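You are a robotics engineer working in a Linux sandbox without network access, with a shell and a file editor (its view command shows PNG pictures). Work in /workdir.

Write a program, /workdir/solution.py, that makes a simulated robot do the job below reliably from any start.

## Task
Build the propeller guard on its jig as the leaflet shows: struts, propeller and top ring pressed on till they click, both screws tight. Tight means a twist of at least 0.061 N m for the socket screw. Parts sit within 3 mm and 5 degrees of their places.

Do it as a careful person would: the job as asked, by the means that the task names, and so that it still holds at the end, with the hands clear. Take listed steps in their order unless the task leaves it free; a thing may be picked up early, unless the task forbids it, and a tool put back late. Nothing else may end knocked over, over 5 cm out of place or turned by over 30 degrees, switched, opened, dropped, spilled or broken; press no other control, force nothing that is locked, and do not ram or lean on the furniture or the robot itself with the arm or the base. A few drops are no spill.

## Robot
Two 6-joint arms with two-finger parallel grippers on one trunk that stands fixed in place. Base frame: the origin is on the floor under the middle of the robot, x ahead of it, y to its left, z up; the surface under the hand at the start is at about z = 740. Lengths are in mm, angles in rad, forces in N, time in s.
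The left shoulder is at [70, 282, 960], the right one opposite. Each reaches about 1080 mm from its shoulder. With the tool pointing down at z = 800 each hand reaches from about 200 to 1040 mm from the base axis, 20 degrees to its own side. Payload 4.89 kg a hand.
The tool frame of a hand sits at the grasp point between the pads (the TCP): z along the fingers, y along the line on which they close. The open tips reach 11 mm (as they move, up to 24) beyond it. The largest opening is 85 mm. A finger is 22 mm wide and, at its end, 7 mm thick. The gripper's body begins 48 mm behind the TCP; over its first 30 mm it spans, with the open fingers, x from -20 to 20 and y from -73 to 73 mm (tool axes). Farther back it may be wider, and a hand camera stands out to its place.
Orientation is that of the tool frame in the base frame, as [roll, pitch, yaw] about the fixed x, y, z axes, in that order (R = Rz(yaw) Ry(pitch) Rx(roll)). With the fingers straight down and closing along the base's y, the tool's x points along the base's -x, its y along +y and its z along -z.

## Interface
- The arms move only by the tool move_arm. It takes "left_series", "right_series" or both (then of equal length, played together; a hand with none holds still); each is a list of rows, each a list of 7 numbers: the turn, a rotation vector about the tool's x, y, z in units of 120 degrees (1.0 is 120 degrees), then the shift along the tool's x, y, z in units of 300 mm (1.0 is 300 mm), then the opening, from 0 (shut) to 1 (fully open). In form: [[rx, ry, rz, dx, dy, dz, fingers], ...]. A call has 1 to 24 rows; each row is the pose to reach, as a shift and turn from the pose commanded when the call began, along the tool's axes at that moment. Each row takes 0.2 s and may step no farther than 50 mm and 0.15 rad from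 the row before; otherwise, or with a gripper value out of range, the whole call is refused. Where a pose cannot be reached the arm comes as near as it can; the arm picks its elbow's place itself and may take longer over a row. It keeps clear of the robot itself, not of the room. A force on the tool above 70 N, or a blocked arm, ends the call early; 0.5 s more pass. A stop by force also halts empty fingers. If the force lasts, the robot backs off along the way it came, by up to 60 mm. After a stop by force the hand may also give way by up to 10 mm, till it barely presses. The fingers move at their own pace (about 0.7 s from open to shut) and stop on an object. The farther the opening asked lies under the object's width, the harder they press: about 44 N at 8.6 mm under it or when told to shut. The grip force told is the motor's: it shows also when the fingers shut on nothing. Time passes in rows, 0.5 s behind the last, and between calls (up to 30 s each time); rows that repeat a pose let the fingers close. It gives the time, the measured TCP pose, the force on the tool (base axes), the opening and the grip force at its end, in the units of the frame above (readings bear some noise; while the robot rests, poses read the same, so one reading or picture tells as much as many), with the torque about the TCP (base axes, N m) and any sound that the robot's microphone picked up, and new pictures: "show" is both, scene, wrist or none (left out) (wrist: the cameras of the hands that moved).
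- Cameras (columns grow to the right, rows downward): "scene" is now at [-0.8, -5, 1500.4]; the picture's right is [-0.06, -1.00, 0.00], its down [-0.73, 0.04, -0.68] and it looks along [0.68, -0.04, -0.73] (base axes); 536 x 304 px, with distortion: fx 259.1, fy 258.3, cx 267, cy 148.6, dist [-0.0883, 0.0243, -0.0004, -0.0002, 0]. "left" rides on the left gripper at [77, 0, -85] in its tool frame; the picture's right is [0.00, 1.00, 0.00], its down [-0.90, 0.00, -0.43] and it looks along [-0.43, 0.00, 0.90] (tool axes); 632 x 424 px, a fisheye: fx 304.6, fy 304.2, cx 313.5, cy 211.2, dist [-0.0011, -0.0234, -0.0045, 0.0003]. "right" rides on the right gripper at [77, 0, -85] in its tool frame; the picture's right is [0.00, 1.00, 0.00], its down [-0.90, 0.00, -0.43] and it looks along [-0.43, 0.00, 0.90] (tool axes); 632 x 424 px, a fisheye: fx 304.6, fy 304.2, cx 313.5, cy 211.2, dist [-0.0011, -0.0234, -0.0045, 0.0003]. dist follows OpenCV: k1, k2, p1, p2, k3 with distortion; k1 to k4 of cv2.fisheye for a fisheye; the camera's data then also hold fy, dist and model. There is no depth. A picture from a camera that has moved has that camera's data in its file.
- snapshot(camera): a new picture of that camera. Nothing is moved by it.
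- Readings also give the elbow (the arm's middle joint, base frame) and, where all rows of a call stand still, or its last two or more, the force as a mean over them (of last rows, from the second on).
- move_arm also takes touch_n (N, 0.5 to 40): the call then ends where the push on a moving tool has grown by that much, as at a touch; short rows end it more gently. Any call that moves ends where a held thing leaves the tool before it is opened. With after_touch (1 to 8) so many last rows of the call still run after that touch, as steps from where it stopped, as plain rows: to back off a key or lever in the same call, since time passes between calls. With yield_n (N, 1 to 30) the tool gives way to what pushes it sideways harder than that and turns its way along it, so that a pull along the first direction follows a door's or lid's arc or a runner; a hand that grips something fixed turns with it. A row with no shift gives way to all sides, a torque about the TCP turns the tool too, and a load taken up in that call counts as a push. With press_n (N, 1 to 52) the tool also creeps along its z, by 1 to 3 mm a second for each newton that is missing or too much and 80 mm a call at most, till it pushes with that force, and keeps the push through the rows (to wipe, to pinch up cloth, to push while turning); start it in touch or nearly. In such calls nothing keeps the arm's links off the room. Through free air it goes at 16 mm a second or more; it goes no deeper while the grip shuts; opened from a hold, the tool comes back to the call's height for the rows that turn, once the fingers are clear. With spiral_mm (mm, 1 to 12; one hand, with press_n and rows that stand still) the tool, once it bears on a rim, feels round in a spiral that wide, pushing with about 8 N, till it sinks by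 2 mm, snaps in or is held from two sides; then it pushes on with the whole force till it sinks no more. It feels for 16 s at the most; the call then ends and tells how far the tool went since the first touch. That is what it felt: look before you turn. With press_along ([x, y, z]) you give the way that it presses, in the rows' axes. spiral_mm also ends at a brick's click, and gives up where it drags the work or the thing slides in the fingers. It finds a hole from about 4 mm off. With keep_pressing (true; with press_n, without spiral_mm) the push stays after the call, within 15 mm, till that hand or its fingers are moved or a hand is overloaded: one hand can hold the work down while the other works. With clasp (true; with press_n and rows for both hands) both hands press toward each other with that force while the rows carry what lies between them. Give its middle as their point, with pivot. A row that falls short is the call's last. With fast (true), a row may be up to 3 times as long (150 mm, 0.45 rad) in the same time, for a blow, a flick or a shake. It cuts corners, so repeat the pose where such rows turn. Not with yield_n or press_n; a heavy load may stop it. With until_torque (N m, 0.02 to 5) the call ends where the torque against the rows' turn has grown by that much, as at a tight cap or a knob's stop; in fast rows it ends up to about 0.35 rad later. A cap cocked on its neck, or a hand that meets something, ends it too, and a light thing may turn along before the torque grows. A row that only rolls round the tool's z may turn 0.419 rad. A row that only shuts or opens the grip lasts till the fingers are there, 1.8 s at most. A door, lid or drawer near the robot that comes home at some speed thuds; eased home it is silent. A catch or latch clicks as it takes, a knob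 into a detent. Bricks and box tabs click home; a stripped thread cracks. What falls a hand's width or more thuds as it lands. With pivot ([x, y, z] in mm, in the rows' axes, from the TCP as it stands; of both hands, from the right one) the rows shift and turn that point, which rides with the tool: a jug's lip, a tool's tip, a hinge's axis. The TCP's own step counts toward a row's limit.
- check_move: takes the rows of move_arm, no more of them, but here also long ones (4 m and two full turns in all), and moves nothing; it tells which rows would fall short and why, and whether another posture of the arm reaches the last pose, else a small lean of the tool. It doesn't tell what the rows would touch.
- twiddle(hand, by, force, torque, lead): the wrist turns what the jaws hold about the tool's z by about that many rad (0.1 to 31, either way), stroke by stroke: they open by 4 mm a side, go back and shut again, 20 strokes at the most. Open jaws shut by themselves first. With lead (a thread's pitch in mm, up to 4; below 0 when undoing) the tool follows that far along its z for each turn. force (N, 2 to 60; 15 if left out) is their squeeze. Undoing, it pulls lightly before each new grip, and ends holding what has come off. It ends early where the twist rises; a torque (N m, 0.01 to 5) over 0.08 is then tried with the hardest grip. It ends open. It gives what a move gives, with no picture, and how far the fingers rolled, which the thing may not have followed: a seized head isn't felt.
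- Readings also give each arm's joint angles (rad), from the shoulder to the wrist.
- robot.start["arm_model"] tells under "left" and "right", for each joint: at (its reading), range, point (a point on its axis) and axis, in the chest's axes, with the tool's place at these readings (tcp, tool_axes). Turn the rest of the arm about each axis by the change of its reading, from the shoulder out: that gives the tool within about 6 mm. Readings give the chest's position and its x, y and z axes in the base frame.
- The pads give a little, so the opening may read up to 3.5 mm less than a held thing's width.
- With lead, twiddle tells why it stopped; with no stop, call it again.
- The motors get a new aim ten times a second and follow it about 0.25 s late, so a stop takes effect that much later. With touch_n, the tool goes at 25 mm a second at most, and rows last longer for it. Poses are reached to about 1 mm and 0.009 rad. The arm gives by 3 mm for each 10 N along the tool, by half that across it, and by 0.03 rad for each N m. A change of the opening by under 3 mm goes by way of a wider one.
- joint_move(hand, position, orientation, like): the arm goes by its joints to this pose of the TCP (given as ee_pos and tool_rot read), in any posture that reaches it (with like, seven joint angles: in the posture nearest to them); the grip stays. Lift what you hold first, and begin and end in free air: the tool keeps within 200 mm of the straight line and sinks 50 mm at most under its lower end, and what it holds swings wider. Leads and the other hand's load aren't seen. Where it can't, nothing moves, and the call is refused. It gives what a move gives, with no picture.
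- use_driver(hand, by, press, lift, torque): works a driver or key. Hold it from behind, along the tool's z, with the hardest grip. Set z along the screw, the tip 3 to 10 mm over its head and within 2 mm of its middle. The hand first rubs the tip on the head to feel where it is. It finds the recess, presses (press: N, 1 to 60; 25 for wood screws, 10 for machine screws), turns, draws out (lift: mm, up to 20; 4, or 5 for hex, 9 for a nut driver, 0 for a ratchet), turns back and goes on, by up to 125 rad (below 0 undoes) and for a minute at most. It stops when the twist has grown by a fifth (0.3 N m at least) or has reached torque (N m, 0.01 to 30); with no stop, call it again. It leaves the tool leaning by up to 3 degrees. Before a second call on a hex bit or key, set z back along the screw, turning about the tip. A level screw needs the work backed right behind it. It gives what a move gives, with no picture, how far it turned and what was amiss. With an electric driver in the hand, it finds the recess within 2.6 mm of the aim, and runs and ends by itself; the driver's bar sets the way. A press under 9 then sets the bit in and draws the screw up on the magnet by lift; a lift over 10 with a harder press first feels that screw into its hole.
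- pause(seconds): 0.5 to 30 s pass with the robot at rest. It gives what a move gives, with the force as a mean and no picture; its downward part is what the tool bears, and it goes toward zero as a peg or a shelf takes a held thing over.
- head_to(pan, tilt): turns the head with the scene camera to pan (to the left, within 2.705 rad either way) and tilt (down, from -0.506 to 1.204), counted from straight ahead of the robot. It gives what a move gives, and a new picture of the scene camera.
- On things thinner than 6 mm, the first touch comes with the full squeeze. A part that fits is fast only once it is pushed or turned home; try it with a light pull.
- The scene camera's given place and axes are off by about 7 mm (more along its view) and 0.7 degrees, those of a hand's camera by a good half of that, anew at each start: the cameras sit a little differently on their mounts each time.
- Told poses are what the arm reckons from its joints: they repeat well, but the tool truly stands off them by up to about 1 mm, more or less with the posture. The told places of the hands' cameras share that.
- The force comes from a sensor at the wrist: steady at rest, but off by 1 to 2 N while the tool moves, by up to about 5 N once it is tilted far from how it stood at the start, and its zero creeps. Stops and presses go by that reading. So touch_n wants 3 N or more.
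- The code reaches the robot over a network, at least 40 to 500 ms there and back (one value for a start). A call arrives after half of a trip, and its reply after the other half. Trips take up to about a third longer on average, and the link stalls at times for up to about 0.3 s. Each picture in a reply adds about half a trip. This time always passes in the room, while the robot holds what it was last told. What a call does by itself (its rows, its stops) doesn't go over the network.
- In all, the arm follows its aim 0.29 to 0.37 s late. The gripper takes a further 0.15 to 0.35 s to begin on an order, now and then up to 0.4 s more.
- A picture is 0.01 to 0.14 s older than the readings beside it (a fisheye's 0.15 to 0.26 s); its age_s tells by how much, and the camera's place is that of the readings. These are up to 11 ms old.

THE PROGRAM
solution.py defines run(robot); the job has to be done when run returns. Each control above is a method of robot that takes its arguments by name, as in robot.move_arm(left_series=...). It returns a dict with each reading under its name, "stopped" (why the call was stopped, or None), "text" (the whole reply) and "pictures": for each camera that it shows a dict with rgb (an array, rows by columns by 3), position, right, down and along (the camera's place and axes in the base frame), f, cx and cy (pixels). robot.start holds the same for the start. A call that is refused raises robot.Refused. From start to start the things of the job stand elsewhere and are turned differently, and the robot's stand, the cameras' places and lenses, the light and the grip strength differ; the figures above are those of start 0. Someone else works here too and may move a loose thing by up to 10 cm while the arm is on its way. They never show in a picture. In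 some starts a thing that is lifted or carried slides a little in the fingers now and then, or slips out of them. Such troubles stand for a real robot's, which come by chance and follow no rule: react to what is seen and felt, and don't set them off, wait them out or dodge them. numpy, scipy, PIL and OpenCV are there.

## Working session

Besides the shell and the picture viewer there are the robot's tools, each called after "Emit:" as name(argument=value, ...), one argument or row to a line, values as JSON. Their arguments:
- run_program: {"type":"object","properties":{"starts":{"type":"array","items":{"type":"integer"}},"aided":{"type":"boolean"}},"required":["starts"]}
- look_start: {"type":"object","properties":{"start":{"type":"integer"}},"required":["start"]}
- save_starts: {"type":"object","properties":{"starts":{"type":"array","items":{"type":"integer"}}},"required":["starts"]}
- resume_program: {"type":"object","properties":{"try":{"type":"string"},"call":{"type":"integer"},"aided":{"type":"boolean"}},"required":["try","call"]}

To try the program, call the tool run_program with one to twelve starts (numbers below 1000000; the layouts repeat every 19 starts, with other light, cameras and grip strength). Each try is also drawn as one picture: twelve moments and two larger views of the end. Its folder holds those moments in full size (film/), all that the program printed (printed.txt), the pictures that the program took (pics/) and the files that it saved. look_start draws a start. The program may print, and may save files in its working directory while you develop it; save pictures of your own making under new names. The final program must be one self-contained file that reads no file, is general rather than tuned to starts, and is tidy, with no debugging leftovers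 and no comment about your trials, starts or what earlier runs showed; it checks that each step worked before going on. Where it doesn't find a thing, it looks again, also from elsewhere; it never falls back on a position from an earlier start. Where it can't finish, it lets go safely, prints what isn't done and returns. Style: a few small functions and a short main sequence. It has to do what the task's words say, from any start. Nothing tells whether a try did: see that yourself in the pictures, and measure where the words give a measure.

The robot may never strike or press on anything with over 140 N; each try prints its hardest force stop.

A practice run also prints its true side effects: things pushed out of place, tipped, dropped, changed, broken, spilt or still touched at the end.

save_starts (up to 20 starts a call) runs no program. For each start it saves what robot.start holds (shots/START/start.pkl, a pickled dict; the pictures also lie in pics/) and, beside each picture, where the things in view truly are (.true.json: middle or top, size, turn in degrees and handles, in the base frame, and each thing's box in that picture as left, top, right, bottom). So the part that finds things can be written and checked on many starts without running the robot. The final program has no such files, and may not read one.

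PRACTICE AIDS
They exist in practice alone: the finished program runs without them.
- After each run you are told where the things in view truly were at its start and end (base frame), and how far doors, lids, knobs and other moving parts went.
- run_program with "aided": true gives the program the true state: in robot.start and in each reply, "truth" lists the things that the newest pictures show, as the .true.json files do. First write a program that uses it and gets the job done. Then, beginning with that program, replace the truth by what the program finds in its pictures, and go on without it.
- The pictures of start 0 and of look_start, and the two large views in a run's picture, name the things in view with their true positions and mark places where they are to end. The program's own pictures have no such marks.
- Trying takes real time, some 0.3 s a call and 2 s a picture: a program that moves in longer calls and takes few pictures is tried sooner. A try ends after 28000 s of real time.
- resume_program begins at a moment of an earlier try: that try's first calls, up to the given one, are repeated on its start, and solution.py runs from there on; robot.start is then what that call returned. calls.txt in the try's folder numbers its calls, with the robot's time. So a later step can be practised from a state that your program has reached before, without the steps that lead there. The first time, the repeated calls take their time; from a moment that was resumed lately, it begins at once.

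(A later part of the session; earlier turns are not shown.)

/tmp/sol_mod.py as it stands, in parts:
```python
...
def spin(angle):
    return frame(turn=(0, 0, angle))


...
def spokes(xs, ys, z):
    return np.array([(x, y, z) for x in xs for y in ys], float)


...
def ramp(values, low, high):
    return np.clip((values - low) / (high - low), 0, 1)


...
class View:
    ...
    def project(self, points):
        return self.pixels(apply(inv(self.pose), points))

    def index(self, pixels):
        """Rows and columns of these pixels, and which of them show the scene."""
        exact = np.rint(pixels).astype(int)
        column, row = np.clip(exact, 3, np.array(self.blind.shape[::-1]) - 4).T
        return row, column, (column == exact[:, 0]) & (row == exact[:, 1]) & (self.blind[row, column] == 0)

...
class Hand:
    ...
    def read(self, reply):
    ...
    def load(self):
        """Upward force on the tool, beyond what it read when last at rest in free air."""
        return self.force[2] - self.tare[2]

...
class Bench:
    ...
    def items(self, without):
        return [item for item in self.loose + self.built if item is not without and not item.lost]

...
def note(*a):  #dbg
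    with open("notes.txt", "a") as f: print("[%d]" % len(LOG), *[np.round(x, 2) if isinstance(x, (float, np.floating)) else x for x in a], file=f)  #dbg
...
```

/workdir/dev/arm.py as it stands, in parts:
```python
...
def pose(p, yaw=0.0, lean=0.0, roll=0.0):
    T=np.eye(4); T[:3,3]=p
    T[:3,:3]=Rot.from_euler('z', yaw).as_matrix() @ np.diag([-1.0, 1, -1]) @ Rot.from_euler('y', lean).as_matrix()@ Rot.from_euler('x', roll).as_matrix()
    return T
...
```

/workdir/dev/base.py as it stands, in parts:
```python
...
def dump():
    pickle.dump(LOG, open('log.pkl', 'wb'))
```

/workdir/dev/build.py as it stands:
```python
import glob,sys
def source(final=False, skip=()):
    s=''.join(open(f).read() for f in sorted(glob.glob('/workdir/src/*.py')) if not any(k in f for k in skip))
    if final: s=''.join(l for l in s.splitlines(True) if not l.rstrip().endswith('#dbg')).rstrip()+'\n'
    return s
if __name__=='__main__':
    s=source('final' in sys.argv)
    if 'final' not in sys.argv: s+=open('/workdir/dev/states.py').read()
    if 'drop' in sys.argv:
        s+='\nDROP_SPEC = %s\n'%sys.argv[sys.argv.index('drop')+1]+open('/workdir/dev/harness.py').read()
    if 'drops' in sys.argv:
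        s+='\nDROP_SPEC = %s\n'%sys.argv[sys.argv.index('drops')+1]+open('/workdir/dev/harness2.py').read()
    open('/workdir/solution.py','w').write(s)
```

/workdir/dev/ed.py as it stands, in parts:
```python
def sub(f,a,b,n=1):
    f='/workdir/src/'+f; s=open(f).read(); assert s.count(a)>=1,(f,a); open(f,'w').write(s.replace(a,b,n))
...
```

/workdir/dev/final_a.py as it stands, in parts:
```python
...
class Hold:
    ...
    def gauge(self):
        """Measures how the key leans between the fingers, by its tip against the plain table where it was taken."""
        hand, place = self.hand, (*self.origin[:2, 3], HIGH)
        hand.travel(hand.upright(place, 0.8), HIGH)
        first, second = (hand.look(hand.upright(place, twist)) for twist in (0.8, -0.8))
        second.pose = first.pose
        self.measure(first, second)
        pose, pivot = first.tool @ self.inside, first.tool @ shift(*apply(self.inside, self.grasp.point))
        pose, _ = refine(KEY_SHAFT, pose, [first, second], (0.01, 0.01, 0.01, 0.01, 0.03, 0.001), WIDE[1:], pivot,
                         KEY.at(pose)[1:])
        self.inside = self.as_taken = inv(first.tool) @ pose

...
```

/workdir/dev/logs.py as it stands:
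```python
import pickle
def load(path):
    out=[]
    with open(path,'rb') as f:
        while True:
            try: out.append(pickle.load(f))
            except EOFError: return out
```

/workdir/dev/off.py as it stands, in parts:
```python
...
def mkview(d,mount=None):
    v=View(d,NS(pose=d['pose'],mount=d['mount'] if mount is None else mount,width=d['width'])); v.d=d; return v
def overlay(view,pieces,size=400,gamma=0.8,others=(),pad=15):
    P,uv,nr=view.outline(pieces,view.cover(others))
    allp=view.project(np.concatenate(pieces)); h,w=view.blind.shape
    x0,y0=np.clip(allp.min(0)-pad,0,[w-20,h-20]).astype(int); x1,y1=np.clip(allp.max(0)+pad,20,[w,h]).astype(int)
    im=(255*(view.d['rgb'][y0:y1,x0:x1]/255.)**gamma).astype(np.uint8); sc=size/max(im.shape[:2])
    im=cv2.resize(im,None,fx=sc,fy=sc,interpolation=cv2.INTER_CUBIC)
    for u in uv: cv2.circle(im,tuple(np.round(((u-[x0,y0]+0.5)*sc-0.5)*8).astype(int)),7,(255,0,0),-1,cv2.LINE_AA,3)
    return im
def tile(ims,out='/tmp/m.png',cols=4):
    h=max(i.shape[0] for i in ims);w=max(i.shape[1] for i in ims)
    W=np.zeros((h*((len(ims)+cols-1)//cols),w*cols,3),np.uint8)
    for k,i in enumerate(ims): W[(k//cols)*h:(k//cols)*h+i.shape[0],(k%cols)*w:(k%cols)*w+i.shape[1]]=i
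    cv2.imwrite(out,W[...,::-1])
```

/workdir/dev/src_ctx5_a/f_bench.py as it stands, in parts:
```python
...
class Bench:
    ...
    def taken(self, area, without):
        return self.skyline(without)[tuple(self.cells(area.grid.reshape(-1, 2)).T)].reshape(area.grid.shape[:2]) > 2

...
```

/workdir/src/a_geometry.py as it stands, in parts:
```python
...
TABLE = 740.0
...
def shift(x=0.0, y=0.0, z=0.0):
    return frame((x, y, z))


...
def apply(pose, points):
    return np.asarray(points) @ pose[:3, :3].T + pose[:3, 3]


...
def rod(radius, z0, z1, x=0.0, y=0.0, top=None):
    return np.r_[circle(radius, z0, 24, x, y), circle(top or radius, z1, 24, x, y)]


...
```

View /tmp/m.png

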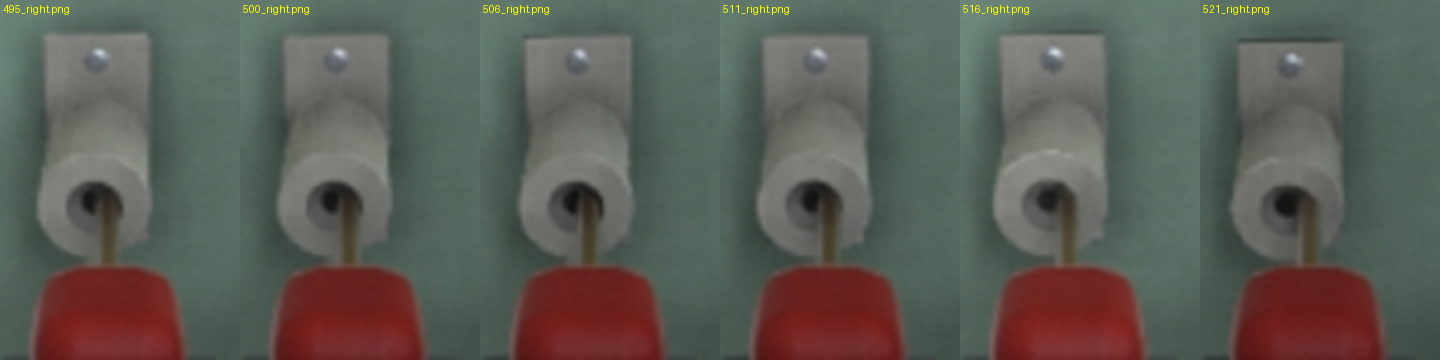

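```bash
cd /workdir; cat dev/harness.py; sed -n 200,260p src/b_parts.py; cat src/c_sight.py | sed -n 1,260p
```

```text
# practice harness: drops parts on purpose. DROP_SPEC: {"steps": [...], "phase": (lo, hi), "until": n}
import traceback
_carry, _persist, _rng, _done = Hold.carry, persist, np.random.default_rng(DROP_SPEC.get("seed", 1)), set()
def _drop_carry(self, target):
    k = "key" if self.part is KEY else len(self.bench.built)
    if not DROP_SPEC["steps"].get(k) or norm((target - self.bench.jig)[:2, 3]) > 110:
        return _carry(self, target)
    hand, tool = self.hand, target @ inv(self.inside)
    phase = DROP_SPEC["steps"][k].pop(0)
    hang = max(pose[2, 3] - apply(pose @ self.inside, self.part.corners)[:, 2].min() for pose in (tool, hand.aim))
    top = max(LOW, CLEAR + hang)
    if phase < 0:
        poses = hand.path(raised(hand.aim, top), 12); n = int(len(poses) * (1 + phase))
    else:
        hand.go(raised(hand.aim, top), step=25)
        poses = hand.path(hand.within_reach(raised(tool, top)), 45); n = int(len(poses) * phase)
    poses = (poses + [poses[-1]] * 8)[:n + 3]
    if len(poses) > 20:
        hand.play(poses[:-12]); n -= len(poses) - 12; poses = poses[-12:]
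    steps = [inv(hand.aim) @ pose for pose in poses]
    rows = [[*turn_of(s) * 1.5 / np.pi, *s[:3, 3] / 300, 0 if j < n else min((self.grasp.width + 8) / 85, 1)] for j, s in enumerate(steps)]
    hand.read(hand.robot.move_arm(**{hand.name + "_series": rows}))
    hand.aim, hand.opening = hand.pose, min(self.grasp.width + 8, 85)
    note("DROP", k, self.part.name, phase, hand.pose[:3, 3] - self.bench.jig[:3, 3])
    raise Trouble("dropped on purpose")
Hold.carry, TRIES = _drop_carry, 12
def run(robot):
    robot = Counting(robot)
    bench = load_state(robot, "/workdir/runs/" + DROP_SPEC["state"]) if "state" in DROP_SPEC else Bench(robot)
    CALLS[1] = CALLS[0] + DROP_SPEC.get("cap", 200)
    for n in DROP_SPEC["tasks"]:  # 0 bearings, 1 room, built+1 fit (2..12), 13/14 tighten, 15 key back, 16 prop, 17 top, 18 press, "k" = key carried only
        try:
            if n == "k":
                def key_out(bench):
                    while True:
                        hold = hold_key(bench)
                        if not hold.grasp.lean: break
                        return_key(bench)
                    hold.carry(bench.jig @ SCREW_PLACES[0] @ shift(z=21))
                persist(bench, key_out)
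            else:
                persist(bench, *TASKS[n][1:])
        except Exception as e:
            print("FAILED", n, repr(e), flush=True); note("FAILED", n, traceback.format_exc()[-600:] if not isinstance(e, Hopeless) else e)
            if isinstance(e, SystemError): return
            recover(bench)
            break
if DROP_SPEC.get("verbose"):
    _play = Hand.play
    def _vplay(self, poses, show=None, **options):
        a0 = self.aim
        try: return _play(self, poses, show, **options)
        finally: note("  play", len(poses), options, a0[:3, 3], "->", poses[-1][:3, 3], "tw", self.posture(poses[-1])[2], "got", self.pose[:3, 3], np.degrees(tilt_of(self.pose @ DOWN)), self.reply[self.name + "_joint angles"], self.force, self.reply["time"], [l for l in self.reply["text"].splitlines() if not l.startswith(("left_", "right_", "time", "chest", "head"))])
    Hand.play = _vplay
if DROP_SPEC.get("tumble"):
    def run(robot):
        robot = Counting(robot); bench = load_state(robot, "/workdir/runs/" + DROP_SPEC["state"]); CALLS[1] = CALLS[0] + DROP_SPEC.get("cap", 200)
        item = next(i for i in bench.loose if i.part is PROPELLER); plan = Planner(bench, item).aside()
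        hold = Hold(bench, item, plan).take(); hand = hold.hand
        spot = next(Planner(bench, item).free_spots(hand.side)); up = hand.upright((*spot, LOW), 0.0)
        hand.travel(up); hand.go(up @ frame((0, 0, 24), (DROP_SPEC["tumble"], 0, 0)) @ shift(z=-24)); hand.go(shift(z=-60) @ hand.aim)
        hand.hold = None; hand.fingers(40); hand.go(up)
        item.pose, item.lost = shift(*spot, TABLE), False; bench.loose.append(item)
        item.pose = shift(*spot, TABLE) @ spin(turn_of(up @ hold.inside)[2]); item.lost = True
        try: persist(bench, lambda b: fetch(b, PROPELLER, b.jig @ STEPS[-2][1]))
        except Exception as e: print("FAILED", repr(e))
if DROP_SPEC.get("toss"):
    def run(robot):
        robot = Counting(robot); bench = load_state(robot, "/workdir/runs/" + DROP_SPEC["state"]); CALLS[1] = CALLS[0] + DROP_SPEC.get("cap", 200)
        item = next(i for i in bench.loose if i.part is PROPELLER); spot = None
        for k in range(5):
            hold = Hold(bench, item, Planner(bench, item).aside()).take(); hand = hold.hand
            spot = np.array([600., -560.]) if spot is None else spot; up = hand.upright((*spot, LOW), 0.0)
            hand.travel(up); goal = up @ frame((0, 0, 24), (-1.5 + 0.3 * k, 0, 0)) @ shift(z=-24); hand.go(shift(z=10 * k) @ goal)
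            hand.hold = None; hand.fingers(40); hand.go(up); hand.opening = 85.0; hand.look()
            t = [t for t in hand.reply["truth"] if "prop" in t["name"]][0]; note("TOSS", t)
            item.pose = shift(*t["centre"]) @ spin(np.radians(t["yaw"])) @ shift(z=-8.6); bench.loose.append(item)
            if t["tilt"] > 60: break
        item.lost = True
        try: persist(bench, lambda b: fetch(b, PROPELLER, b.jig @ STEPS[-2][1]))
        except Exception as e: print("FAILED", repr(e))
       for z, lean, aside in ((65, 135, -8), (65, 90, 0), (65, -90, 0), (35, 90, 0), (35, -90, 0))]
    + [Grasp((0, 0, 20), 4.3, 12, turn=turn, lean=lean, exact=False, cost=9)
       for turn in (0, 60, 120) for lean in (180, 150)],
    rests=[shift(z=5)], fallen=[lying(8, 95, 86.5), lying(8, 95, 180)], turns=2, wobble=0.003, drop=3.0, dark=False)
RAKES = [Grasp((0, 0, 0), 0, 0, aside=aside, cost=(aside + 8) / 3) for aside in (-8, 0, 6)]
SCREW_BLOB = [(1, spokes((-0.8, 0.8), (1.5, 4, 7, 10, 13), 1)), (1, spokes((-2.5, 0, 2.5), (17, 18.5, 20), 2)),
              (0, spokes((-3.5, 3.5), (1, 4, 7, 10, 13), 0)),
              (0, np.r_[spokes((-1, 1), (-1.8,), 0), spokes((-3, 0, 3), (22.8,), 0), spokes((-5.5, 5.5), (18.5,), 0)])]
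OVERTURNED_CLAMP = replace(
    CLAMP, marks=[(ANY, spokes((-31, -15, 0, 15, 31), (-15, 0, 15), 3)), (ANY, circle(14, 26, 8)), CLAMP.marks[2]],
    rests=[lying(20, 21, 147)], fallen=[lying(20, 21, 131)])
PROPELLER_ON_EDGE = replace(
    PROPELLER, rests=[lying(11, 8.6)],
    marks=[(PALE, circle(6, 8, 8)), *((ANY, spokes(side * np.arange(20, 80, 10), (0,), 5)) for side in (1, -1)),
           (GREEN, np.concatenate([spokes((-70, -45, 45, 70), (0,), z) for z in (-6, 16)]))])
KEY_SHAFT = Part("hex key", KEY.pieces[:1], [], dark=False)
SCREW_HEAD = Part("screw", SCREW.pieces[1:], [], dark=False)
KIT = {MIDDLE_RING: 1, TUBE: 1, CLAMP: 1, KEY: 1, PROPELLER: 1, TOP_RING: 1, STRUT: 6, SCREW: 2}


# ---------------------------------------------------------------- pictures

def ramp(values, low, high):
    return np.clip((values - low) / (high - low), 0, 1)


def colour_classes(rgb):
    """How much each pixel belongs to each class, judged against the green of the table in the same picture."""
    red, green, blue = np.log(cv2.GaussianBlur(rgb.astype(np.float32), (0, 0), 0.8) + 8).transpose(2, 0, 1)
    hues = np.dstack([red - green, blue - green, green])
    bright = hues[green > np.log(60)]
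    table = np.median(bright[bright[:, :2].sum(1) < np.percentile(bright[:, :2].sum(1), 15)], 0)
    table = np.median(bright[norm(bright[:, :2] - table[:2], axis=1) < 0.06], 0)
    red, blue, light = (hues - table).transpose(2, 0, 1)
    thing, warm = ramp(np.hypot(red, blue), 0.045, 0.12), ramp(red - blue, 0.2, 0.35)
    dark = ramp(-light, 0.3, 0.55)
    plain, teal = thing * (1 - warm), ramp(-red, 0.03, 0.15)
    metal = plain * (1 - cv2.dilate(cv2.blur(teal, (3, 3)), np.ones((9, 9))))
    grey = ramp(-light, 0.12, 0.28) * ramp(light, -0.95, -0.75)
    red = ramp(red, 0.5, 0.9) * ramp(blue, -0.3, -0.1)
    classes = [1 - thing, thing, metal, plain * dark, plain * grey, plain * (1 - dark), warm * (1 - red), teal, red]
    return np.dstack(classes).astype(np.float16)


def contrast(slopes, _=None):
    """Strength of colour edges; a change toward green or away from it counts most."""
    return norm(slopes, axis=-1) + 2 * np.abs(slopes @ (-0.5, 1, -0.5))


def brightening(slopes, _):
    return slopes @ (0.6, 0.6, 0.3)


def hue_change(slopes, colours):
    """Strength of colour edges that hardly heeds shadows."""
    along = (colours + 8) / norm(colours + 8, axis=-1, keepdims=True)
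    light = (slopes * along).sum(-1, keepdims=True)
    return 0.2 * np.abs(light[..., 0]) + 6 * norm(slopes - light * along, axis=-1)


def camera_pose(picture):
    pose = shift(*picture["position"])
    pose[:3, :3] = Rotation.from_matrix(np.c_[picture["right"], picture["down"], picture["along"]]).as_matrix()
    return pose


class View:
    """A picture with its camera. `blind` marks the pixels that show only the fingers or the rim of the lens."""

    def __init__(self, picture, hand=None):
        self.fisheye, self.distortion = picture["model"] == "fisheye", np.array(picture["dist"])
        self.focal, self.centre = np.array([picture["f"], picture["fy"]]), np.array([picture["cx"], picture["cy"]])
        self.image = cv2.GaussianBlur(picture["rgb"].astype(np.float32), (0, 0), 0.7)
        self.colours, self.grain = colour_classes(picture["rgb"]), np.median(contrast(np.diff(self.image[::4], axis=1)))
        self.blind, self.trust = np.zeros(self.image.shape[:2], np.uint8), np.ones(self.image.shape[:2], np.float16)
        self.pose = hand.pose @ hand.mount if hand else camera_pose(picture)
        self.number = len(LOG) - 1  #dbg
        if hand:
            self.tool = hand.pose
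            self.blind = self.cover([apply(hand.pose, b) for b in hand_boxes(hand.width, hand.width)])[::2, ::2].copy()
            self.blind[norm(np.indices(self.blind.shape)[::-1].transpose(1, 2, 0) - self.centre, axis=2) > 305] = 1

    def pixels(self, local):
        """Pixels of points given in the camera's frame."""
        radius = np.hypot(local[:, 0], local[:, 1]) + 1e-9
        angle = np.minimum(np.arctan2(radius, local[:, 2]), 1.4)
        ray, terms = (angle, self.distortion) if self.fisheye else (np.tan(angle), self.distortion[:2])
        scale = ray * np.polyval([*terms[::-1], 1], ray * ray) / radius
        return local[:, :2] * scale[:, None] * self.focal + self.centre

    def project(self, points):
        return self.pixels(apply(inv(self.pose), points))

    def index(self, pixels):
        """Rows and columns of these pixels, and which of them show the scene."""
        exact = np.rint(pixels).astype(int)
        column, row = np.clip(exact, 3, np.array(self.blind.shape[::-1]) - 4).T
        return row, column, (column == exact[:, 0]) & (row == exact[:, 1]) & (self.blind[row, column] == 0)

    def brightness(self, points):
        return np.median(self.image[self.index(self.project(points))[:2]]) + 1

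    def contours(self, pieces):
        """Points along the contour of each convex piece, a few pixels apart."""
        to_camera = inv(self.pose)
        for piece in pieces:
            local = apply(to_camera, piece)
            if local[:, 2].min() > 3:
                hull = cv2.convexHull((300 * local[:, :2] / local[:, 2:]).astype(np.float32), returnPoints=False)[:, 0]
                corners, pixels = piece[hull], self.pixels(local[hull])
                counts = np.maximum(norm(np.roll(pixels, -1, 0) - pixels, axis=1) // 4, 1).astype(int)
                steps = np.repeat((np.roll(corners, -1, 0) - corners) / counts[:, None], counts, 0)
                yield corners[0] + np.cumsum(steps, 0)

    def cover(self, pieces):
        """Mask of the pieces, at twice the size of the picture."""
        mask = np.zeros(np.array(self.blind.shape) * 2, np.uint8)
        for contour in self.contours(pieces):
            cv2.fillPoly(mask, [np.rint(self.project(contour) * 16 + 4).astype(np.int32)], 1, shift=3)
        return mask

    def without(self, things):
        """A copy in which these known things, given as (colour, pieces), count as free room.
        What they hide is better judged from other views."""
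        view = copy(self)
        view.colours, view.trust = self.colours.copy(), self.trust.copy()
        for colour, pieces in things:
            cover = self.cover(pieces)
            if colour != WARM:
                view.trust[cover[::2, ::2] > 0] = 0.1
            mask = cv2.dilate(cover, np.ones((11, 11), np.uint8))[::2, ::2] > 0
            here, known = view.colours[mask], self.colours[mask, colour, None]
            here[:, DARK:] *= 1 - 0.6 * known
            here[:, ANY:DARK] *= 1 - known if colour == WARM else 0.3
            here[:, GREEN] = np.maximum(here[:, GREEN], known[:, 0])
            view.colours[mask] = here
        return view

    def outline(self, pieces, clutter):
        """Points on the free silhouette of the pieces, with their pixels and outward normals."""
        contours = list(self.contours(pieces)) or [np.zeros((2, 3))]
        starts, ends = np.concatenate(contours), np.concatenate([np.roll(c, -1, 0) for c in contours])
        points, along = (starts + ends) / 2, self.project(ends) - self.project(starts)
        pixels, lengths = self.project(points), norm(along, axis=1)
        normals = along[:, ::-1] * (1, -1) / (lengths[:, None] + 1e-9)
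        mask, keep = self.cover(pieces) | clutter, np.diff(np.cumsum(np.minimum(lengths, 2)) // 2, prepend=0) > 0
        for distance in (1.2, 2.5):
            keep &= self.index(pixels + distance * normals)[2]
            column, row = np.clip(np.rint(2 * (pixels + distance * normals) + 0.5).astype(int), 0,
                                  np.array(mask.shape[::-1]) - 1).T
            keep &= mask[row, column] == 0
        return points[keep], pixels[keep], normals[keep]

    def edges(self, pixels, normals, reach, measure):
        """How far along each normal the strongest near edge lies, and whether there is one."""
        steps = np.arange(-reach - 1, reach + 1.01, 0.5)
        spots = (pixels[:, None] + normals[:, None] * steps[:, None]).astype(np.float32)
        profile = cv2.remap(self.image, spots[..., 0], spots[..., 1], cv2.INTER_LINEAR, borderMode=cv2.BORDER_REPLICATE)
        slope, steps = measure(profile[:, 2:] - profile[:, :-2], profile[:, 1:-1]), steps[2:-2]
        before, here, after = slope[:, :-2], slope[:, 1:-1], slope[:, 2:]
        peaks = (here >= before) & (here >= after) & (here > 3 + 1.5 * self.grain)
        strength = np.where(peaks, here * np.exp(-(steps / reach) ** 2 / 2), 0)
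        best = np.arange(len(pixels)), strength.argmax(1)
        fine = (before - after)[best] / np.minimum((before - 2 * here + after)[best], -1e-6)
        return steps[best[1]] + 0.25 * np.clip(fine, -1, 1), strength[best] > 0


def fit_edges(part, views, poses, spread, reaches, others=()):
    """Finds the parameters for which the part's silhouette lies on edges in the views. `poses(x)` gives the pose of
    the part and of each camera. Returns the parameters and, for each view, the share of the silhouette that fits."""
    x, clutter = np.zeros(len(spread)), [view.cover(others) for view in views]
    for reach in reaches:
        pose, cameras = poses(x)
        matches, counts = [], []
        in_shadow = part.face or part.fallen and tilt_of(pose) > 1
        measure = brightening if part.dark else hue_change if in_shadow else contrast
        pieces = part.face if part.face and tilt_of(pose) < 0.3 else part.pieces
        for view, camera, mask in zip(views, cameras, clutter):
            points, pixels, normals = view.outline([apply(view.pose @ inv(camera) @ pose, p) for p in pieces], mask)
            points = apply(camera @ inv(view.pose), points)
            offsets, found = view.edges(pixels, normals, reach, measure) if len(points) else ([], np.zeros(0, bool))
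            pixels = pixels + normals * np.c_[offsets]
            matches.append((apply(inv(pose), points[found]), pixels[found], normals[found]))
            counts.append(max(len(points), 12))

        def misfits(x):
            pose, cameras = poses(x)
            return [((view.pixels(apply(inv(camera) @ pose, points)) - pixels) * normals).sum(1)
                    for view, camera, (points, pixels, normals) in zip(views, cameras, matches)]

        for _ in range(4):
            misfit = np.concatenate(misfits(x))
            slopes = np.stack([np.concatenate(misfits(x + 1e-3 * step)) - misfit for step in np.diag(spread)], 1) / 1e-3
            weighted = slopes.T / (1 + (misfit / max(reach / 5, 0.5)) ** 2)
            x = x - spread * np.linalg.solve(weighted @ slopes + np.eye(len(x)), weighted @ misfit + x / spread)
    return x, [np.sum(np.abs(misfit) < 0.8) / count for misfit, count in zip(misfits(x), counts)]


def refine(part, pose, views, spread, reaches=FINE, pivot=None, others=()):
    """The pose near this one that fits the views best, and the share of the silhouette that fits.
    `spread` is the doubt in shift and turn about the pivot; each camera may be off a little, too."""
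    if part is SCREW and tilt_of(pose) > 1:
        return match_screw(pose, views)
    pivot = shift(*apply(pose, part.middle)) if pivot is None else pivot
    cameras, local = [view.pose for view in views], inv(pivot) @ pose

    def poses(x):
        return pivot @ frame(x[:3], x[3:6]) @ local, [shift(*d) @ c for d, c in zip(x[6:].reshape(-1, 3), cameras)]

    play = 0.15 if len(views) > 1 else 1e-3
    x, shares = fit_edges(part, views, poses, np.r_[spread, [play] * 3 * len(views)], reaches, others)
    return poses(x)[0], np.mean(shares)


def colours_at(views, points):
    """Colour classes at these points; near views count more. A thing has to show in most views, free room in some."""
    total = np.zeros((len(points), RED + 1), np.float32)
    weights, count = np.full(len(points), 1e-3, np.float32), np.float32(0)
    for view in views:
        local = apply(inv(view.pose), points).astype(np.float32)
        row, column, seen = view.index(view.pixels(local))
        weight = seen * view.trust[row, column] * (1e5 / (local * local).sum(1)) ** 2
        total += view.colours[row, column] * weight[:, None]
        weights, count = weights + weight, count + seen
    means, proof = total / weights[:, None], np.minimum(count / (1 + (len(views) > 2)), 1)
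    return np.c_[np.minimum(1.5 * means[:, GREEN], 1), means[:, ANY:] ** 2 * proof[:, None]]


def match_screw(pose, views):
    """A lying screw shows only as a blob of metal: finds the place and heading at which its shape fits that best."""
    for step, span in ((2.0, np.pi), (0.7, 0.3), (0.3, 0.15)):
        pivot = shift(*apply(pose, SCREW.middle))
        steps = np.arange(-4, 5) * step
        changes = np.array(list(product(steps, steps, np.linspace(-span, span, 21))))
        turns, score = Rotation.from_euler("z", changes[:, 2:]).as_matrix(), 1.0
        for metal, points in SCREW_BLOB:
            points = apply(inv(pivot) @ rolled_level(pose), points[:, [0, 2, 1]])
            spots = points @ turns.swapaxes(1, 2) + (pivot[:3, 3] + changes * (1, 1, 0))[:, None]
            seen = colours_at(views, spots.reshape(-1, 3))[:, METAL].reshape(len(changes), -1).mean(1)
            score = score * (seen if metal else 1 - seen)
        x, y, yaw = changes[score.argmax()] if step > 1 else changes[score >= 0.97 * score.max()].mean(0)
        pose = pivot @ shift(x, y) @ spin(yaw) @ inv(pivot) @ pose
    return pose, score.max()


def swing_key(pose, views):
    """The key's pose, swung about its handle to where its golden shaft shows best."""
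    poses = [pose @ frame((0, 0, 95), (angle, 0, 0)) @ shift(z=-95) for angle in np.arange(0, 2 * np.pi, 0.03)]
    shafts = np.concatenate([apply(pose, spokes((-2, 0, 2), (0,), z)) for pose in poses for z in range(0, 80, 4)])
    return poses[colours_at(views, shafts)[:, WARM].reshape(len(poses), -1).sum(1).argmax()]


def right_side_up(pose, views):
    """The propeller's pose, or that turned over about its blades: overturned, its hub shows the dark bore."""
    upright, overturned = sorted((pose, pose @ frame((0, 0, 10), (np.pi, 0, 0))), key=tilt_of)
    bore, rim = (apply(overturned, circle(radius, 0, 8)) for radius in (1, 6.5))
    note("bore", np.array([view.brightness(bore) / view.brightness(rim) for view in views]))  #dbg
    return overturned if np.median([view.brightness(bore) / view.brightness(rim) for view in views]) < 0.65 else upright


def cradle_outward(pose, views):
    """The middle ring's pose, or that turned by half: whichever has the black cradle on its rim in the right place."""
    foot, lead = apply(pose, spokes((-9, -3, 3, 9), (-104, -101, -98, 98, 101, 104), 3)), 0.0
    for view in views:
        row, column, seen = view.index(view.project(foot))
        blue = np.log(view.image[row, column, 2] + 5).reshape(4, 2, 3).mean((0, 2))
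        lead += seen.all() * (blue[1] - blue[0])
    note("cradle", lead) #dbg
    return pose if lead > 0 else pose @ spin(np.pi)


class Area:
    """A rectangle of the table as several views show it, in which parts can be searched for."""

    def __init__(self, views, low, high, cell):
        self.views, self.cell, self.layers = views, cell, {}
        self.grid = np.stack(np.meshgrid(*[np.arange(a, b, cell) for a, b in zip(low, high)], indexing="ij"), 2)
```

View /workdir/runs/049_start1029/film.png

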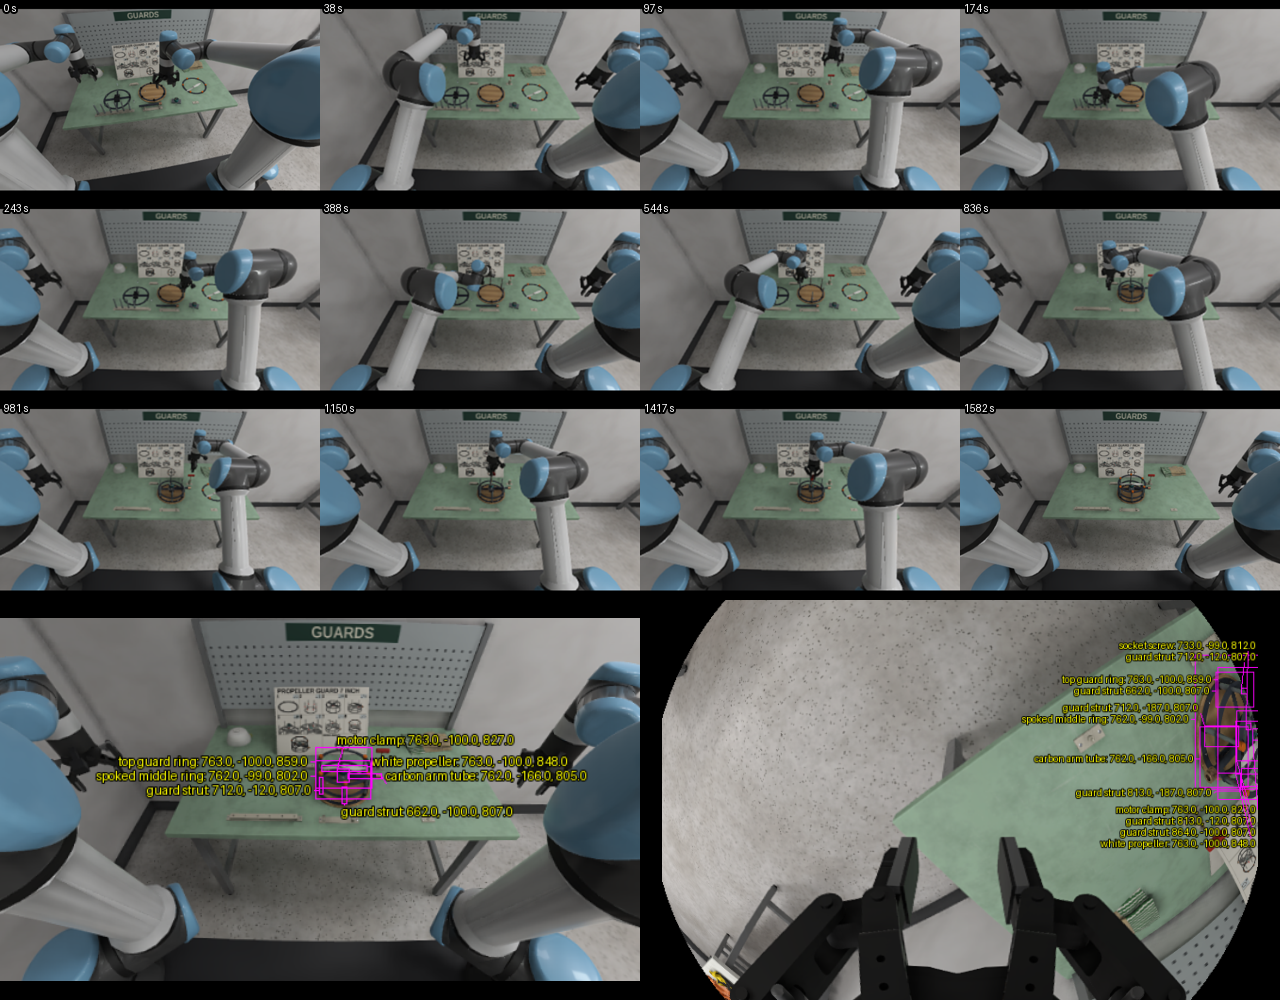

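```bash
cd /workdir/dev; python build.py; cat dbg.py; cat ../src/y_debug.py; grep -n "gauge\|touch hex" ../runs/041_start64/notes.txt ../runs/041_start71/notes.txt; sed -n 1,70p ../src/a_geometry.py
```

```text
from t8 import *
S.note=lambda *a:None; S.log_bench=lambda *a:None; S.log_fit=lambda *a:None
_L={}
def views(run,n):
    if run not in _L: _L.clear(); _L[run]=load(f'/workdir/runs/{run}/log.pkl')
    d=[d for d in load(f'/workdir/runs/{run}/bench.pkl') if d['views'][-1]+1==n][0]
    b,item=restore(d); b.last_grasp=None; return b,item,[mkview(_L[run][k]) for k in d['views']],d['reach']
def get(run,n):
    b,item,vs,reach=views(run,n); f=b.spot(item,vs,reach); item.pose,item.lost=f.pose,False; b.carve(vs); return b,item
def show(b,item,target):
    t=time.time(); p=Planner(b,item).aside(); print(item.part.name,item.middle().round(),'aside',p and (round(p.cost,1),p.hand.name,p.grasp.point,p.grasp.lean,p.grasp.skew,p.grasp.tip))
    if p:
        h=Hold(b,item,p); pl=Planner(b,item).resting_place(h,target); o=target is not None and Planner(b,item).direct(target,pl)
        print('   place',apply(pl,item.part.middle).round(),np.degrees(tilt_of(pl)).round(),o and (round(o.cost,1),o.hand.name),'t %.1f'%(time.time()-t))
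def why(b,item,n=12):
    P_=Planner(b,item); rows=[]
    for g in item.part.grasps:
      for h in b.hands:
        for turn in np.arange(item.part.turns)*2*np.pi/item.part.turns:
            tool=item.pose@spin(turn)@g.tool
            if tilt_of(tool@DOWN)>0.95: continue
            hp=hand_points(g); pts=apply(tool,hp); bad=pts[:,2]<=P_.margins[-1][1][tuple(b.cells(pts).T)]
            po=h.posture(raised(tool,LOW))
            rows.append((bad.sum()+max(po[1]-806,0)+100*(abs(po[2])>2.85),g.point,g.turn,g.lean,g.skew,g.tip,h.name,'lean %.2f'%tilt_of(tool@DOWN),round(h.posture(tool)[1]),np.round(po[1:],1),bad.sum(),(pts[bad].mean(0).round(),hp[bad].mean(0).round()) if bad.any() else ''))
    for r in sorted(rows,key=lambda r:r[0])[:n]: print(*r[1:])


import pickle, time  #dbg
np.set_printoptions(precision=2, suppress=True, linewidth=200)  #dbg
LOG, TAG = [], [""]  #dbg
def note(*a):  #dbg
    with open("notes.txt", "a") as f: print("[%d]" % len(LOG), *[np.round(x, 2) if isinstance(x, (float, np.floating)) else x for x in a], file=f)  #dbg
def log_view(hand):  #dbg
    d = dict(hand.reply["pictures"][hand.name], pose=hand.pose, mount=hand.mount, side=hand.name, width=hand.width, tag=TAG[0], truth=hand.reply.get("truth"), time=hand.reply["time"], joints=hand.reply[hand.name + "_joint angles"])  #dbg
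    LOG.append(1)  #dbg
    with open("log.pkl", "ab") as f: pickle.dump(d, f)  #dbg
def log_fit(what, item, views, *a):  #dbg
    if what != "identify": note(what, item.part.name, item.middle().round(1), *a)  #dbg
    with open("fits.pkl", "ab") as f: pickle.dump((what, item.part.name, item.pose, [getattr(v, "number", None) for v in views], a), f)  #dbg
def log_bench(b, item, views, reach):  #dbg
    pack = lambda i: (i.part.name, i.pose, i.lost, i is item)  #dbg
    d = dict(jig=b.jig, heights=b.heights.astype(np.float16), table=b.table, grid0=b.grid[0, 0], loose=[pack(i) for i in b.loose], built=[pack(i) for i in b.built], views=[v.number for v in views], reach=reach)  #dbg
    if reach > 20 or not item.rests(item.part.rests):  #dbg
        with open("bench.pkl", "ab") as f: pickle.dump(d, f)  #dbg
../runs/041_start64/notes.txt:108:[85] gauge [-0.26 -0.45 95.29] [-0.02 -0.17 43.94] 0.86
../runs/041_start64/notes.txt:165:[98] touch hex key True -0.23 [1.7 1.  0.8] 
../runs/041_start71/notes.txt:118:[89] gauge [-0.21 -0.36 95.14] [ 0.01 -0.15 43.79] 0.77
../runs/041_start71/notes.txt:155:[98] touch hex key True -0.48 [ 4.1 -1.2  1.6] 
../runs/041_start71/notes.txt:162:[105] gauge [ 0.47  0.17 94.96] [ 0.35  0.19 43.61] 0.89
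../runs/041_start71/notes.txt:183:[110] touch hex key True 5.5 [ 3.5 -1.8 -1. ] 
../runs/041_start71/notes.txt:187:[112] touch hex key True -0.24 [ 1.9 -2.4  0.1] 
"""Builds the propeller guard on its jig. Lengths are in mm; poses are 4 x 4 matrices in the base frame."""
from contextlib import suppress
from copy import copy
from dataclasses import dataclass, field, replace
from functools import cache
from itertools import product, takewhile

import cv2
import numpy as np
from numpy.linalg import inv, norm
from scipy.ndimage import gaussian_filter
from scipy.spatial.transform import Rotation

TABLE = 740.0
CLEAR, LOW, HIGH = TABLE + 145, TABLE + 165, TABLE + 260  # what is carried stays over CLEAR, the TCP over LOW
CELL = 2.0
STROKE = np.radians(300)
TRIES = 5
TIGHT = 0.12  # N m; twice the least that counts, for the noise of the sensor
FINE, WIDE = (6, 4, 3, 2), (14, 9, 6, 4, 3, 2)  # pixels within which edges are sought, round by round
GIVE = 0.4  # mm by which the arm gives for each newton along the tool
DOWN = np.diag([-1.0, 1.0, -1.0, 1.0])


class Trouble(Exception):
    """A step did not work out, but may be tried again."""


class Hopeless(Exception):
    """A step cannot be done."""


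# ---------------------------------------------------------------- poses and shapes

def frame(place=(0, 0, 0), turn=(0, 0, 0)):
    pose = np.eye(4)
    pose[:3, :3] = Rotation.from_rotvec(turn).as_matrix()
    pose[:3, 3] = place
    return pose


def shift(x=0.0, y=0.0, z=0.0):
    return frame((x, y, z))


def spin(angle):
    return frame(turn=(0, 0, angle))


def raised(pose, height):
    return shift(z=max(height - pose[2, 3], 0.0)) @ pose


def turn_of(pose):
    return Rotation.from_matrix(pose[:3, :3]).as_rotvec()


def tilt_of(pose):
    return np.arccos(np.clip(pose[2, 2], -1, 1))


def rolled_level(pose):
    """The pose, turned about its own z till its x is level."""
    return pose @ spin(np.arctan2(-pose[2, 0], pose[2, 1]))


def apply(pose, points):
    return np.asarray(points) @ pose[:3, :3].T + pose[:3, 3]
```

```bash
cd /workdir/dev; grep -n "def rod" -A6 ../src/a_geometry.py; cat > /tmp/x.py <<'E'
from off import *
import pickle,re
out={}
for run in ['041_start64','041_start70','041_start71','041_start72','041_start73','041_start75','040_start57','040_start66','040_start67','040_start68','033_start46','033_start55']:
    L=load(f'/workdir/runs/{run}/log.pkl'); N=open(f'/workdir/runs/{run}/notes.txt').read()
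    F=load(f'/workdir/runs/{run}/fits.pkl')
    key=[f for f in F if f[0]=='identify' and f[1]=='hex key']; key.sort(key=lambda f:-f[4][0]*f[4][1])
    ring=[t for t in L[0]['truth'] if 'lower' in t['name']] or [t for d in L[:10] for t in d['truth'] if 'lower' in t['name']]
    true=np.array(ring[0]['centre'][:2])+(122,-172)
    g=[int(n) for n in re.findall(r'\[(\d+)\] gauge',N)]; t=[int(n) for n in re.findall(r'\[(\d+)\] touch hex',N)]
    out[run]=dict(true=true,est=key[0][2][:2,3],gauge=[[L[n-2],L[n-1]] for n in g],aim=[L[n-1] for n in t],held=[[f for f in F if f[0]=='held' and f[3][0]==n-1] for n in t])
    print(run,true,(key[0][2][:2,3]-true).round(1),g,t)
pickle.dump(out,open('/tmp/holder.pkl','wb'))
ims=[]
for run in ['041_start64','041_start71','041_start73']:
    o=out[run]
    for d in o['gauge'][0]+o['aim'][:1]:
        ims.append(overlay(mkview(d),[apply(shift(*o['true'],TABLE),rod(11,3,50))],size=300,pad=25))
tile(ims,cols=3)
E
python - < /tmp/x.py
```

```text
76:def rod(radius, z0, z1, x=0.0, y=0.0, top=None):
77-    return np.r_[circle(radius, z0, 24, x, y), circle(top or radius, z1, 24, x, y)]
78-
79-
80-def box(x0, x1, y0, y1, z0, z1):
81-    return np.array(list(product((x0, x1), (y0, y1), (z0, z1))), float)
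82-
041_start64 [ 785. -272.] [-1.6  0.6] [85] [98]
041_start70 [ 785. -222.] [-2.7 -0.6] [88, 104] [97, 109]
041_start71 [ 885. -172.] [0.4 0. ] [89, 105] [98, 110, 112]
041_start72 [ 785. -322.] [-1.7  0.4] [88] [102]
041_start73 [ 885. -322.] [-1.2 -1. ] [108] [122]
041_start75 [ 885. -222.] [-2.1 -1.9] [100, 112] [105, 122]
040_start57 [ 885. -172.] [3.8 0.3] [] [111, 123]
040_start66 [ 785. -172.] [3.4 1.4] [] [98, 109, 121]
040_start67 [ 735. -222.] [-1.4  0.4] [] [99]
040_start68 [ 785. -272.] [-0.1 -0. ] [] [90, 107]
033_start46 [ 885. -172.] [-1.8  0.4] [] [109]
033_start55 [ 835. -272.] [-1.5  0.3] [] [138]
```

View /tmp/m.png

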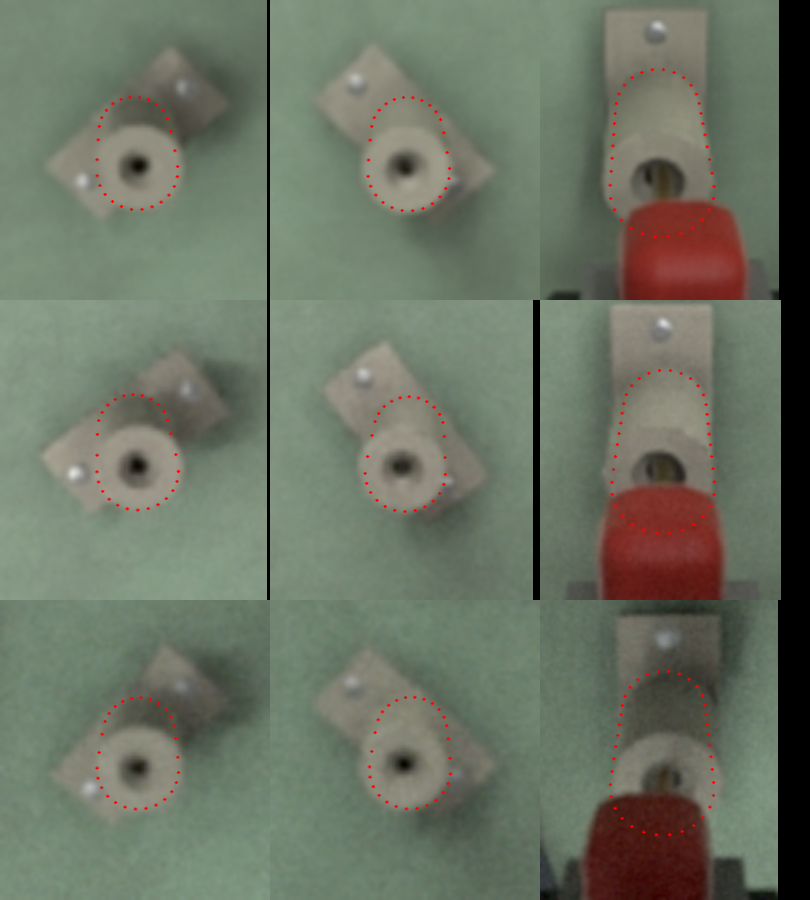

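```bash
cd /workdir/dev; cat > /tmp/x.py <<'E'
from off import *
import pickle
out=pickle.load(open('/tmp/holder.pkl','rb'))
def bore(pose, views, h):
    steps = np.arange(-6, 6.1, 0.5)
    spots = spokes(steps, steps, h)
    light = sum(view.image[view.index(view.project(apply(pose,spots)))[:2]].mean(1) for view in views)
    weights = ramp(-light/np.median(light), -0.6, 0)
    return np.average(apply(pose,spots),0,weights+1e-9)[:2], light.min()/np.median(light), weights.sum()
for run,o in out.items():
    for g in o['gauge']:
        vs=[mkview(d) for d in g]; p=shift(*o['est'],TABLE+5)
        print(run,(o['est']-o['true']).round(1),*[(bore(p,vs,h)[0]-o['true']).round(1) for h in (34,37,40,43)],np.round(bore(p,vs,37)[1:],2), [np.round(norm(bore(p,vs[:1],h)[0]-bore(p,vs[1:],h)[0]),1) for h in (31,34,37,40,43)])
E
python - < /tmp/x.py
```

```text
041_start64 [-1.6  0.6] [ 1.5 -0.5] [ 0.8 -0.4] [ 0.2 -0.5] [-0.5 -0.7] [ 0.18 34.1 ] [np.float64(2.4), np.float64(1.2), np.float64(0.6), np.float64(1.3), np.float64(2.4)]
041_start70 [-2.7 -0.6] [ 1.1 -1.2] [ 0.6 -1.2] [ 0.1 -1.2] [-0.4 -1.3] [ 0.15 47.54] [np.float64(2.3), np.float64(1.3), np.float64(0.5), np.float64(1.1), np.float64(2.2)]
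041_start70 [-2.7 -0.6] [ 1.1 -1.5] [ 0.6 -1.4] [ 0.  -1.4] [-0.5 -1.5] [ 0.25 40.38] [np.float64(2.5), np.float64(1.4), np.float64(0.4), np.float64(0.9), np.float64(1.9)]
041_start71 [0.4 0. ] [ 1.5 -0.5] [ 0.8 -0.5] [ 0.1 -0.6] [-0.7 -0.7] [ 0.21 31.39] [np.float64(2.2), np.float64(1.0), np.float64(0.3), np.float64(1.3), np.float64(2.4)]
041_start71 [0.4 0. ] [ 1.6 -0.7] [ 0.9 -0.7] [ 0.2 -0.8] [-0.5 -0.9] [ 0.21 34.05] [np.float64(2.5), np.float64(1.4), np.float64(0.3), np.float64(1.0), np.float64(2.0)]
041_start72 [-1.7  0.4] [0.7 0.1] [0.1 0. ] [-0.4 -0. ] [-0.9 -0.1] [ 0.21 28.05] [np.float64(2.6), np.float64(1.4), np.float64(0.3), np.float64(1.0), np.float64(2.1)]
041_start73 [-1.2 -1. ] [ 1.7 -1.2] [ 1.1 -1.2] [ 0.5 -1.2] [-0.1 -1.3] [ 0.2  29.87] [np.float64(2.4), np.float64(1.4), np.float64(0.5), np.float64(1.1), np.float64(2.2)]
041_start75 [-2.1 -1.9] [ 0.7 -2.5] [ 0.1 -2.5] [-0.5 -2.5] [-1.1 -2.5] [ 0.27 22.14] [np.float64(2.6), np.float64(1.5), np.float64(0.8), np.float64(1.3), np.float64(2.3)]
041_start75 [-2.1 -1.9] [ 0.6 -2. ] [-0. -2.] [-0.7 -2. ] [-1.2 -2.2] [ 0.2  29.81] [np.float64(2.4), np.float64(1.3), np.float64(0.4), np.float64(1.1), np.float64(2.1)]
```

```bash
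cd /workdir/dev; cat > /tmp/x.py <<'E'
from ed import *
sub(C,'''def cradle_outward(pose, views):''','''def over_bore(pose, views):
    """The key's pose in its holder, shifted to where the views show the dark bore of the empty holder."""
    steps = np.arange(-6, 6.1, 0.5)
    spots = apply(pose, spokes(steps, steps, 37))
    light = sum(view.image[view.index(view.project(spots))[:2]].mean(1) for view in views)
    dark = light < 0.5 * np.median(light)
    note("holder", spots[dark, :2].mean(0) - pose[:2, 3], dark.sum())  #dbg
    return shift(*spots[dark, :2].mean(0) - pose[:2, 3]) @ pose if 0 < dark.sum() < 150 else pose


def cradle_outward(pose, views):''')
sub(H,'''        """Measures how the key leans between the fingers, by its tip against the plain table where it was taken."""''',
'''        """Measures how the key leans between the fingers, and where its holder is, from over where it was taken."""''')
sub(H,'''        second.pose = first.pose
''','''        if norm((self.origin - self.target)[:2, 3]) < 15:
            self.target = self.bench.holder = over_bore(self.target, [first, second])
        second.pose = first.pose
''')
E
python - < /tmp/x.py; grep -n "def direct" -A32 ../src/g_plan.py; grep -n "holder" ../src/*.py; python build.py; cat > /tmp/x.py <<'E'
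from off import *
import pickle, sol_mod as S
S.note=lambda *a:print('     ',*a)
out=pickle.load(open('/tmp/holder.pkl','rb'))
for run,o in out.items():
    for g in o['gauge']:
        vs=[mkview(d) for d in g]; p=shift(*o['est'],TABLE+5)@spin(1.5)
        print(run,(o['est']-o['true']).round(1),(over_bore(p,vs)[:2,3]-o['true']).round(1),(over_bore(shift(-3,2)@p,vs)[:2,3]-o['true']).round(1))
E
python - < /tmp/x.py
```

```text
52:    def direct(self, target, pose=None):
53-        """The best plan that brings the item straight to the target, from its own pose or this one, if there is any."""
54-        plans, pose = [], self.item.pose if pose is None else pose
55-        for hand, grasp in product(self.bench.hands, self.item.part.grasps):
56-            picks = self.ways(hand, grasp, pose) if grasp.exact else []
57-            places = self.ways(hand, grasp, shift(z=self.item.part.drop - 1) @ target) if picks else []
58-            if places:
59-                cost, start, end = min((a + b + 0.15 * abs(first - last), start, end)
60-                                       for (a, start, first), (b, end, last) in product(picks, places))
61-                plans.append(Plan(cost + grasp.cost + hand.parked, hand, grasp, start, pose @ spin(start) @ grasp.tool,
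62-                                  target @ spin(end)))
63-        return min(plans, key=lambda plan: plan.cost, default=None)
64-
65-    def free_spots(self, side):
66-        """Spots on the table, well apart, in the order of how roomy and how handy they are."""
67-        bench, jig = self.bench, self.bench.jig[:2, 3]
68-        free = (self.skyline == 0) & (bench.table > 0) & (bench.radii() > 160)
69-        room = cv2.distanceTransform(np.pad(np.uint8(free), 1), cv2.DIST_L2, 5)[1:-1, 1:-1].ravel() * CELL
70-        spots, wanted = bench.grid.reshape(-1, 2), max(self.item.part.radius + 20, 55)
71-        costs = norm(spots - jig - (-60, 200 * side), axis=1) + 10 * np.maximum(wanted - room, 0)
72-        for _ in range(14):
73-            spot = spots[costs.argmin()]
74-            costs[norm(spots - spot, axis=1) < 70] = np.inf
75-            yield spot
76-
77-    def resting_place(self, hold, target):
78-        """A level pose for the held item on a free spot of the table, turned so that it can go on to the target."""
79-        hand, part, choices, height = hold.hand, self.item.part, [], 3
80-        rests = [rest @ spin(2 * np.pi * k / part.turns) for rest in part.rests[:1] + part.fallen
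81-                 for k in range(part.turns) if part.span(shift(z=TABLE) @ rest)[0] < 2]
82-        level = min(rests, key=lambda rest: tilt_of(rest @ hold.grasp.tool @ DOWN) + 0.2 * tilt_of(rest))
83-        level = level @ hold.grasp.tool @ hold.inside
84-        if part is PROPELLER and tilt_of(level) > 0.8 or part is CLAMP and hold.grasp.lean > 90:
../src/c_sight.py:244:    """The key's pose in its holder, shifted to where the views show the dark bore of the empty holder."""
../src/c_sight.py:249:    note("holder", spots[dark, :2].mean(0) - pose[:2, 3], dark.sum())  #dbg
../src/f_bench.py:167:        self.holder = shift(*key.pose[:2, 3], TABLE + 5) @ spin(turn_of(key.pose)[2])
../src/h_work.py:76:        """Measures how the key leans between the fingers, and where its holder is, from over where it was taken."""
../src/h_work.py:81:            self.target = self.bench.holder = over_bore(self.target, [first, second])
../src/h_work.py:298:        hold = fetch(bench, KEY, bench.holder)
      holder [ 2.4  -0.96] 74
      holder [ 4.52 -3.35] 60
041_start64 [-1.6  0.6] [ 0.8 -0.4] [-0.  -0.8]
      holder [ 3.1 -0.7] 104
      holder [ 4.8  -2.69] 52
041_start70 [-2.7 -0.6] [ 0.4 -1.3] [-0.9 -1.3]
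      holder [ 3.12 -0.93] 103
      holder [ 4.78 -2.69] 52
041_start70 [-2.7 -0.6] [ 0.5 -1.5] [-0.9 -1.3]
      holder [ 0.38 -0.54] 70
      holder [ 3.43 -2.62] 90
041_start71 [0.4 0. ] [ 0.7 -0.5] [ 0.8 -0.6]
      holder [ 0.61 -0.75] 77
      holder [ 3.36 -2.74] 99
041_start71 [0.4 0. ] [ 1.  -0.7] [ 0.7 -0.7]
      holder [ 1.93 -0.43] 72
      holder [ 4.37 -2.34] 67
041_start72 [-1.7  0.4] [ 0.2 -0. ] [-0.4  0.1]
      holder [ 2.16 -0.15] 65
      holder [ 4.61 -2.31] 55
041_start73 [-1.2 -1. ] [ 1.  -1.2] [ 0.4 -1.3]
      holder [ 2.13 -0.49] 59
      holder [ 4.66 -2.48] 55
041_start75 [-2.1 -1.9] [ 0.1 -2.4] [-0.4 -2.4]
      holder [ 2.01 -0.12] 65
      holder [ 4.5  -2.12] 60
041_start75 [-2.1 -1.9] [-0. -2.] [-0.6 -2. ]
```

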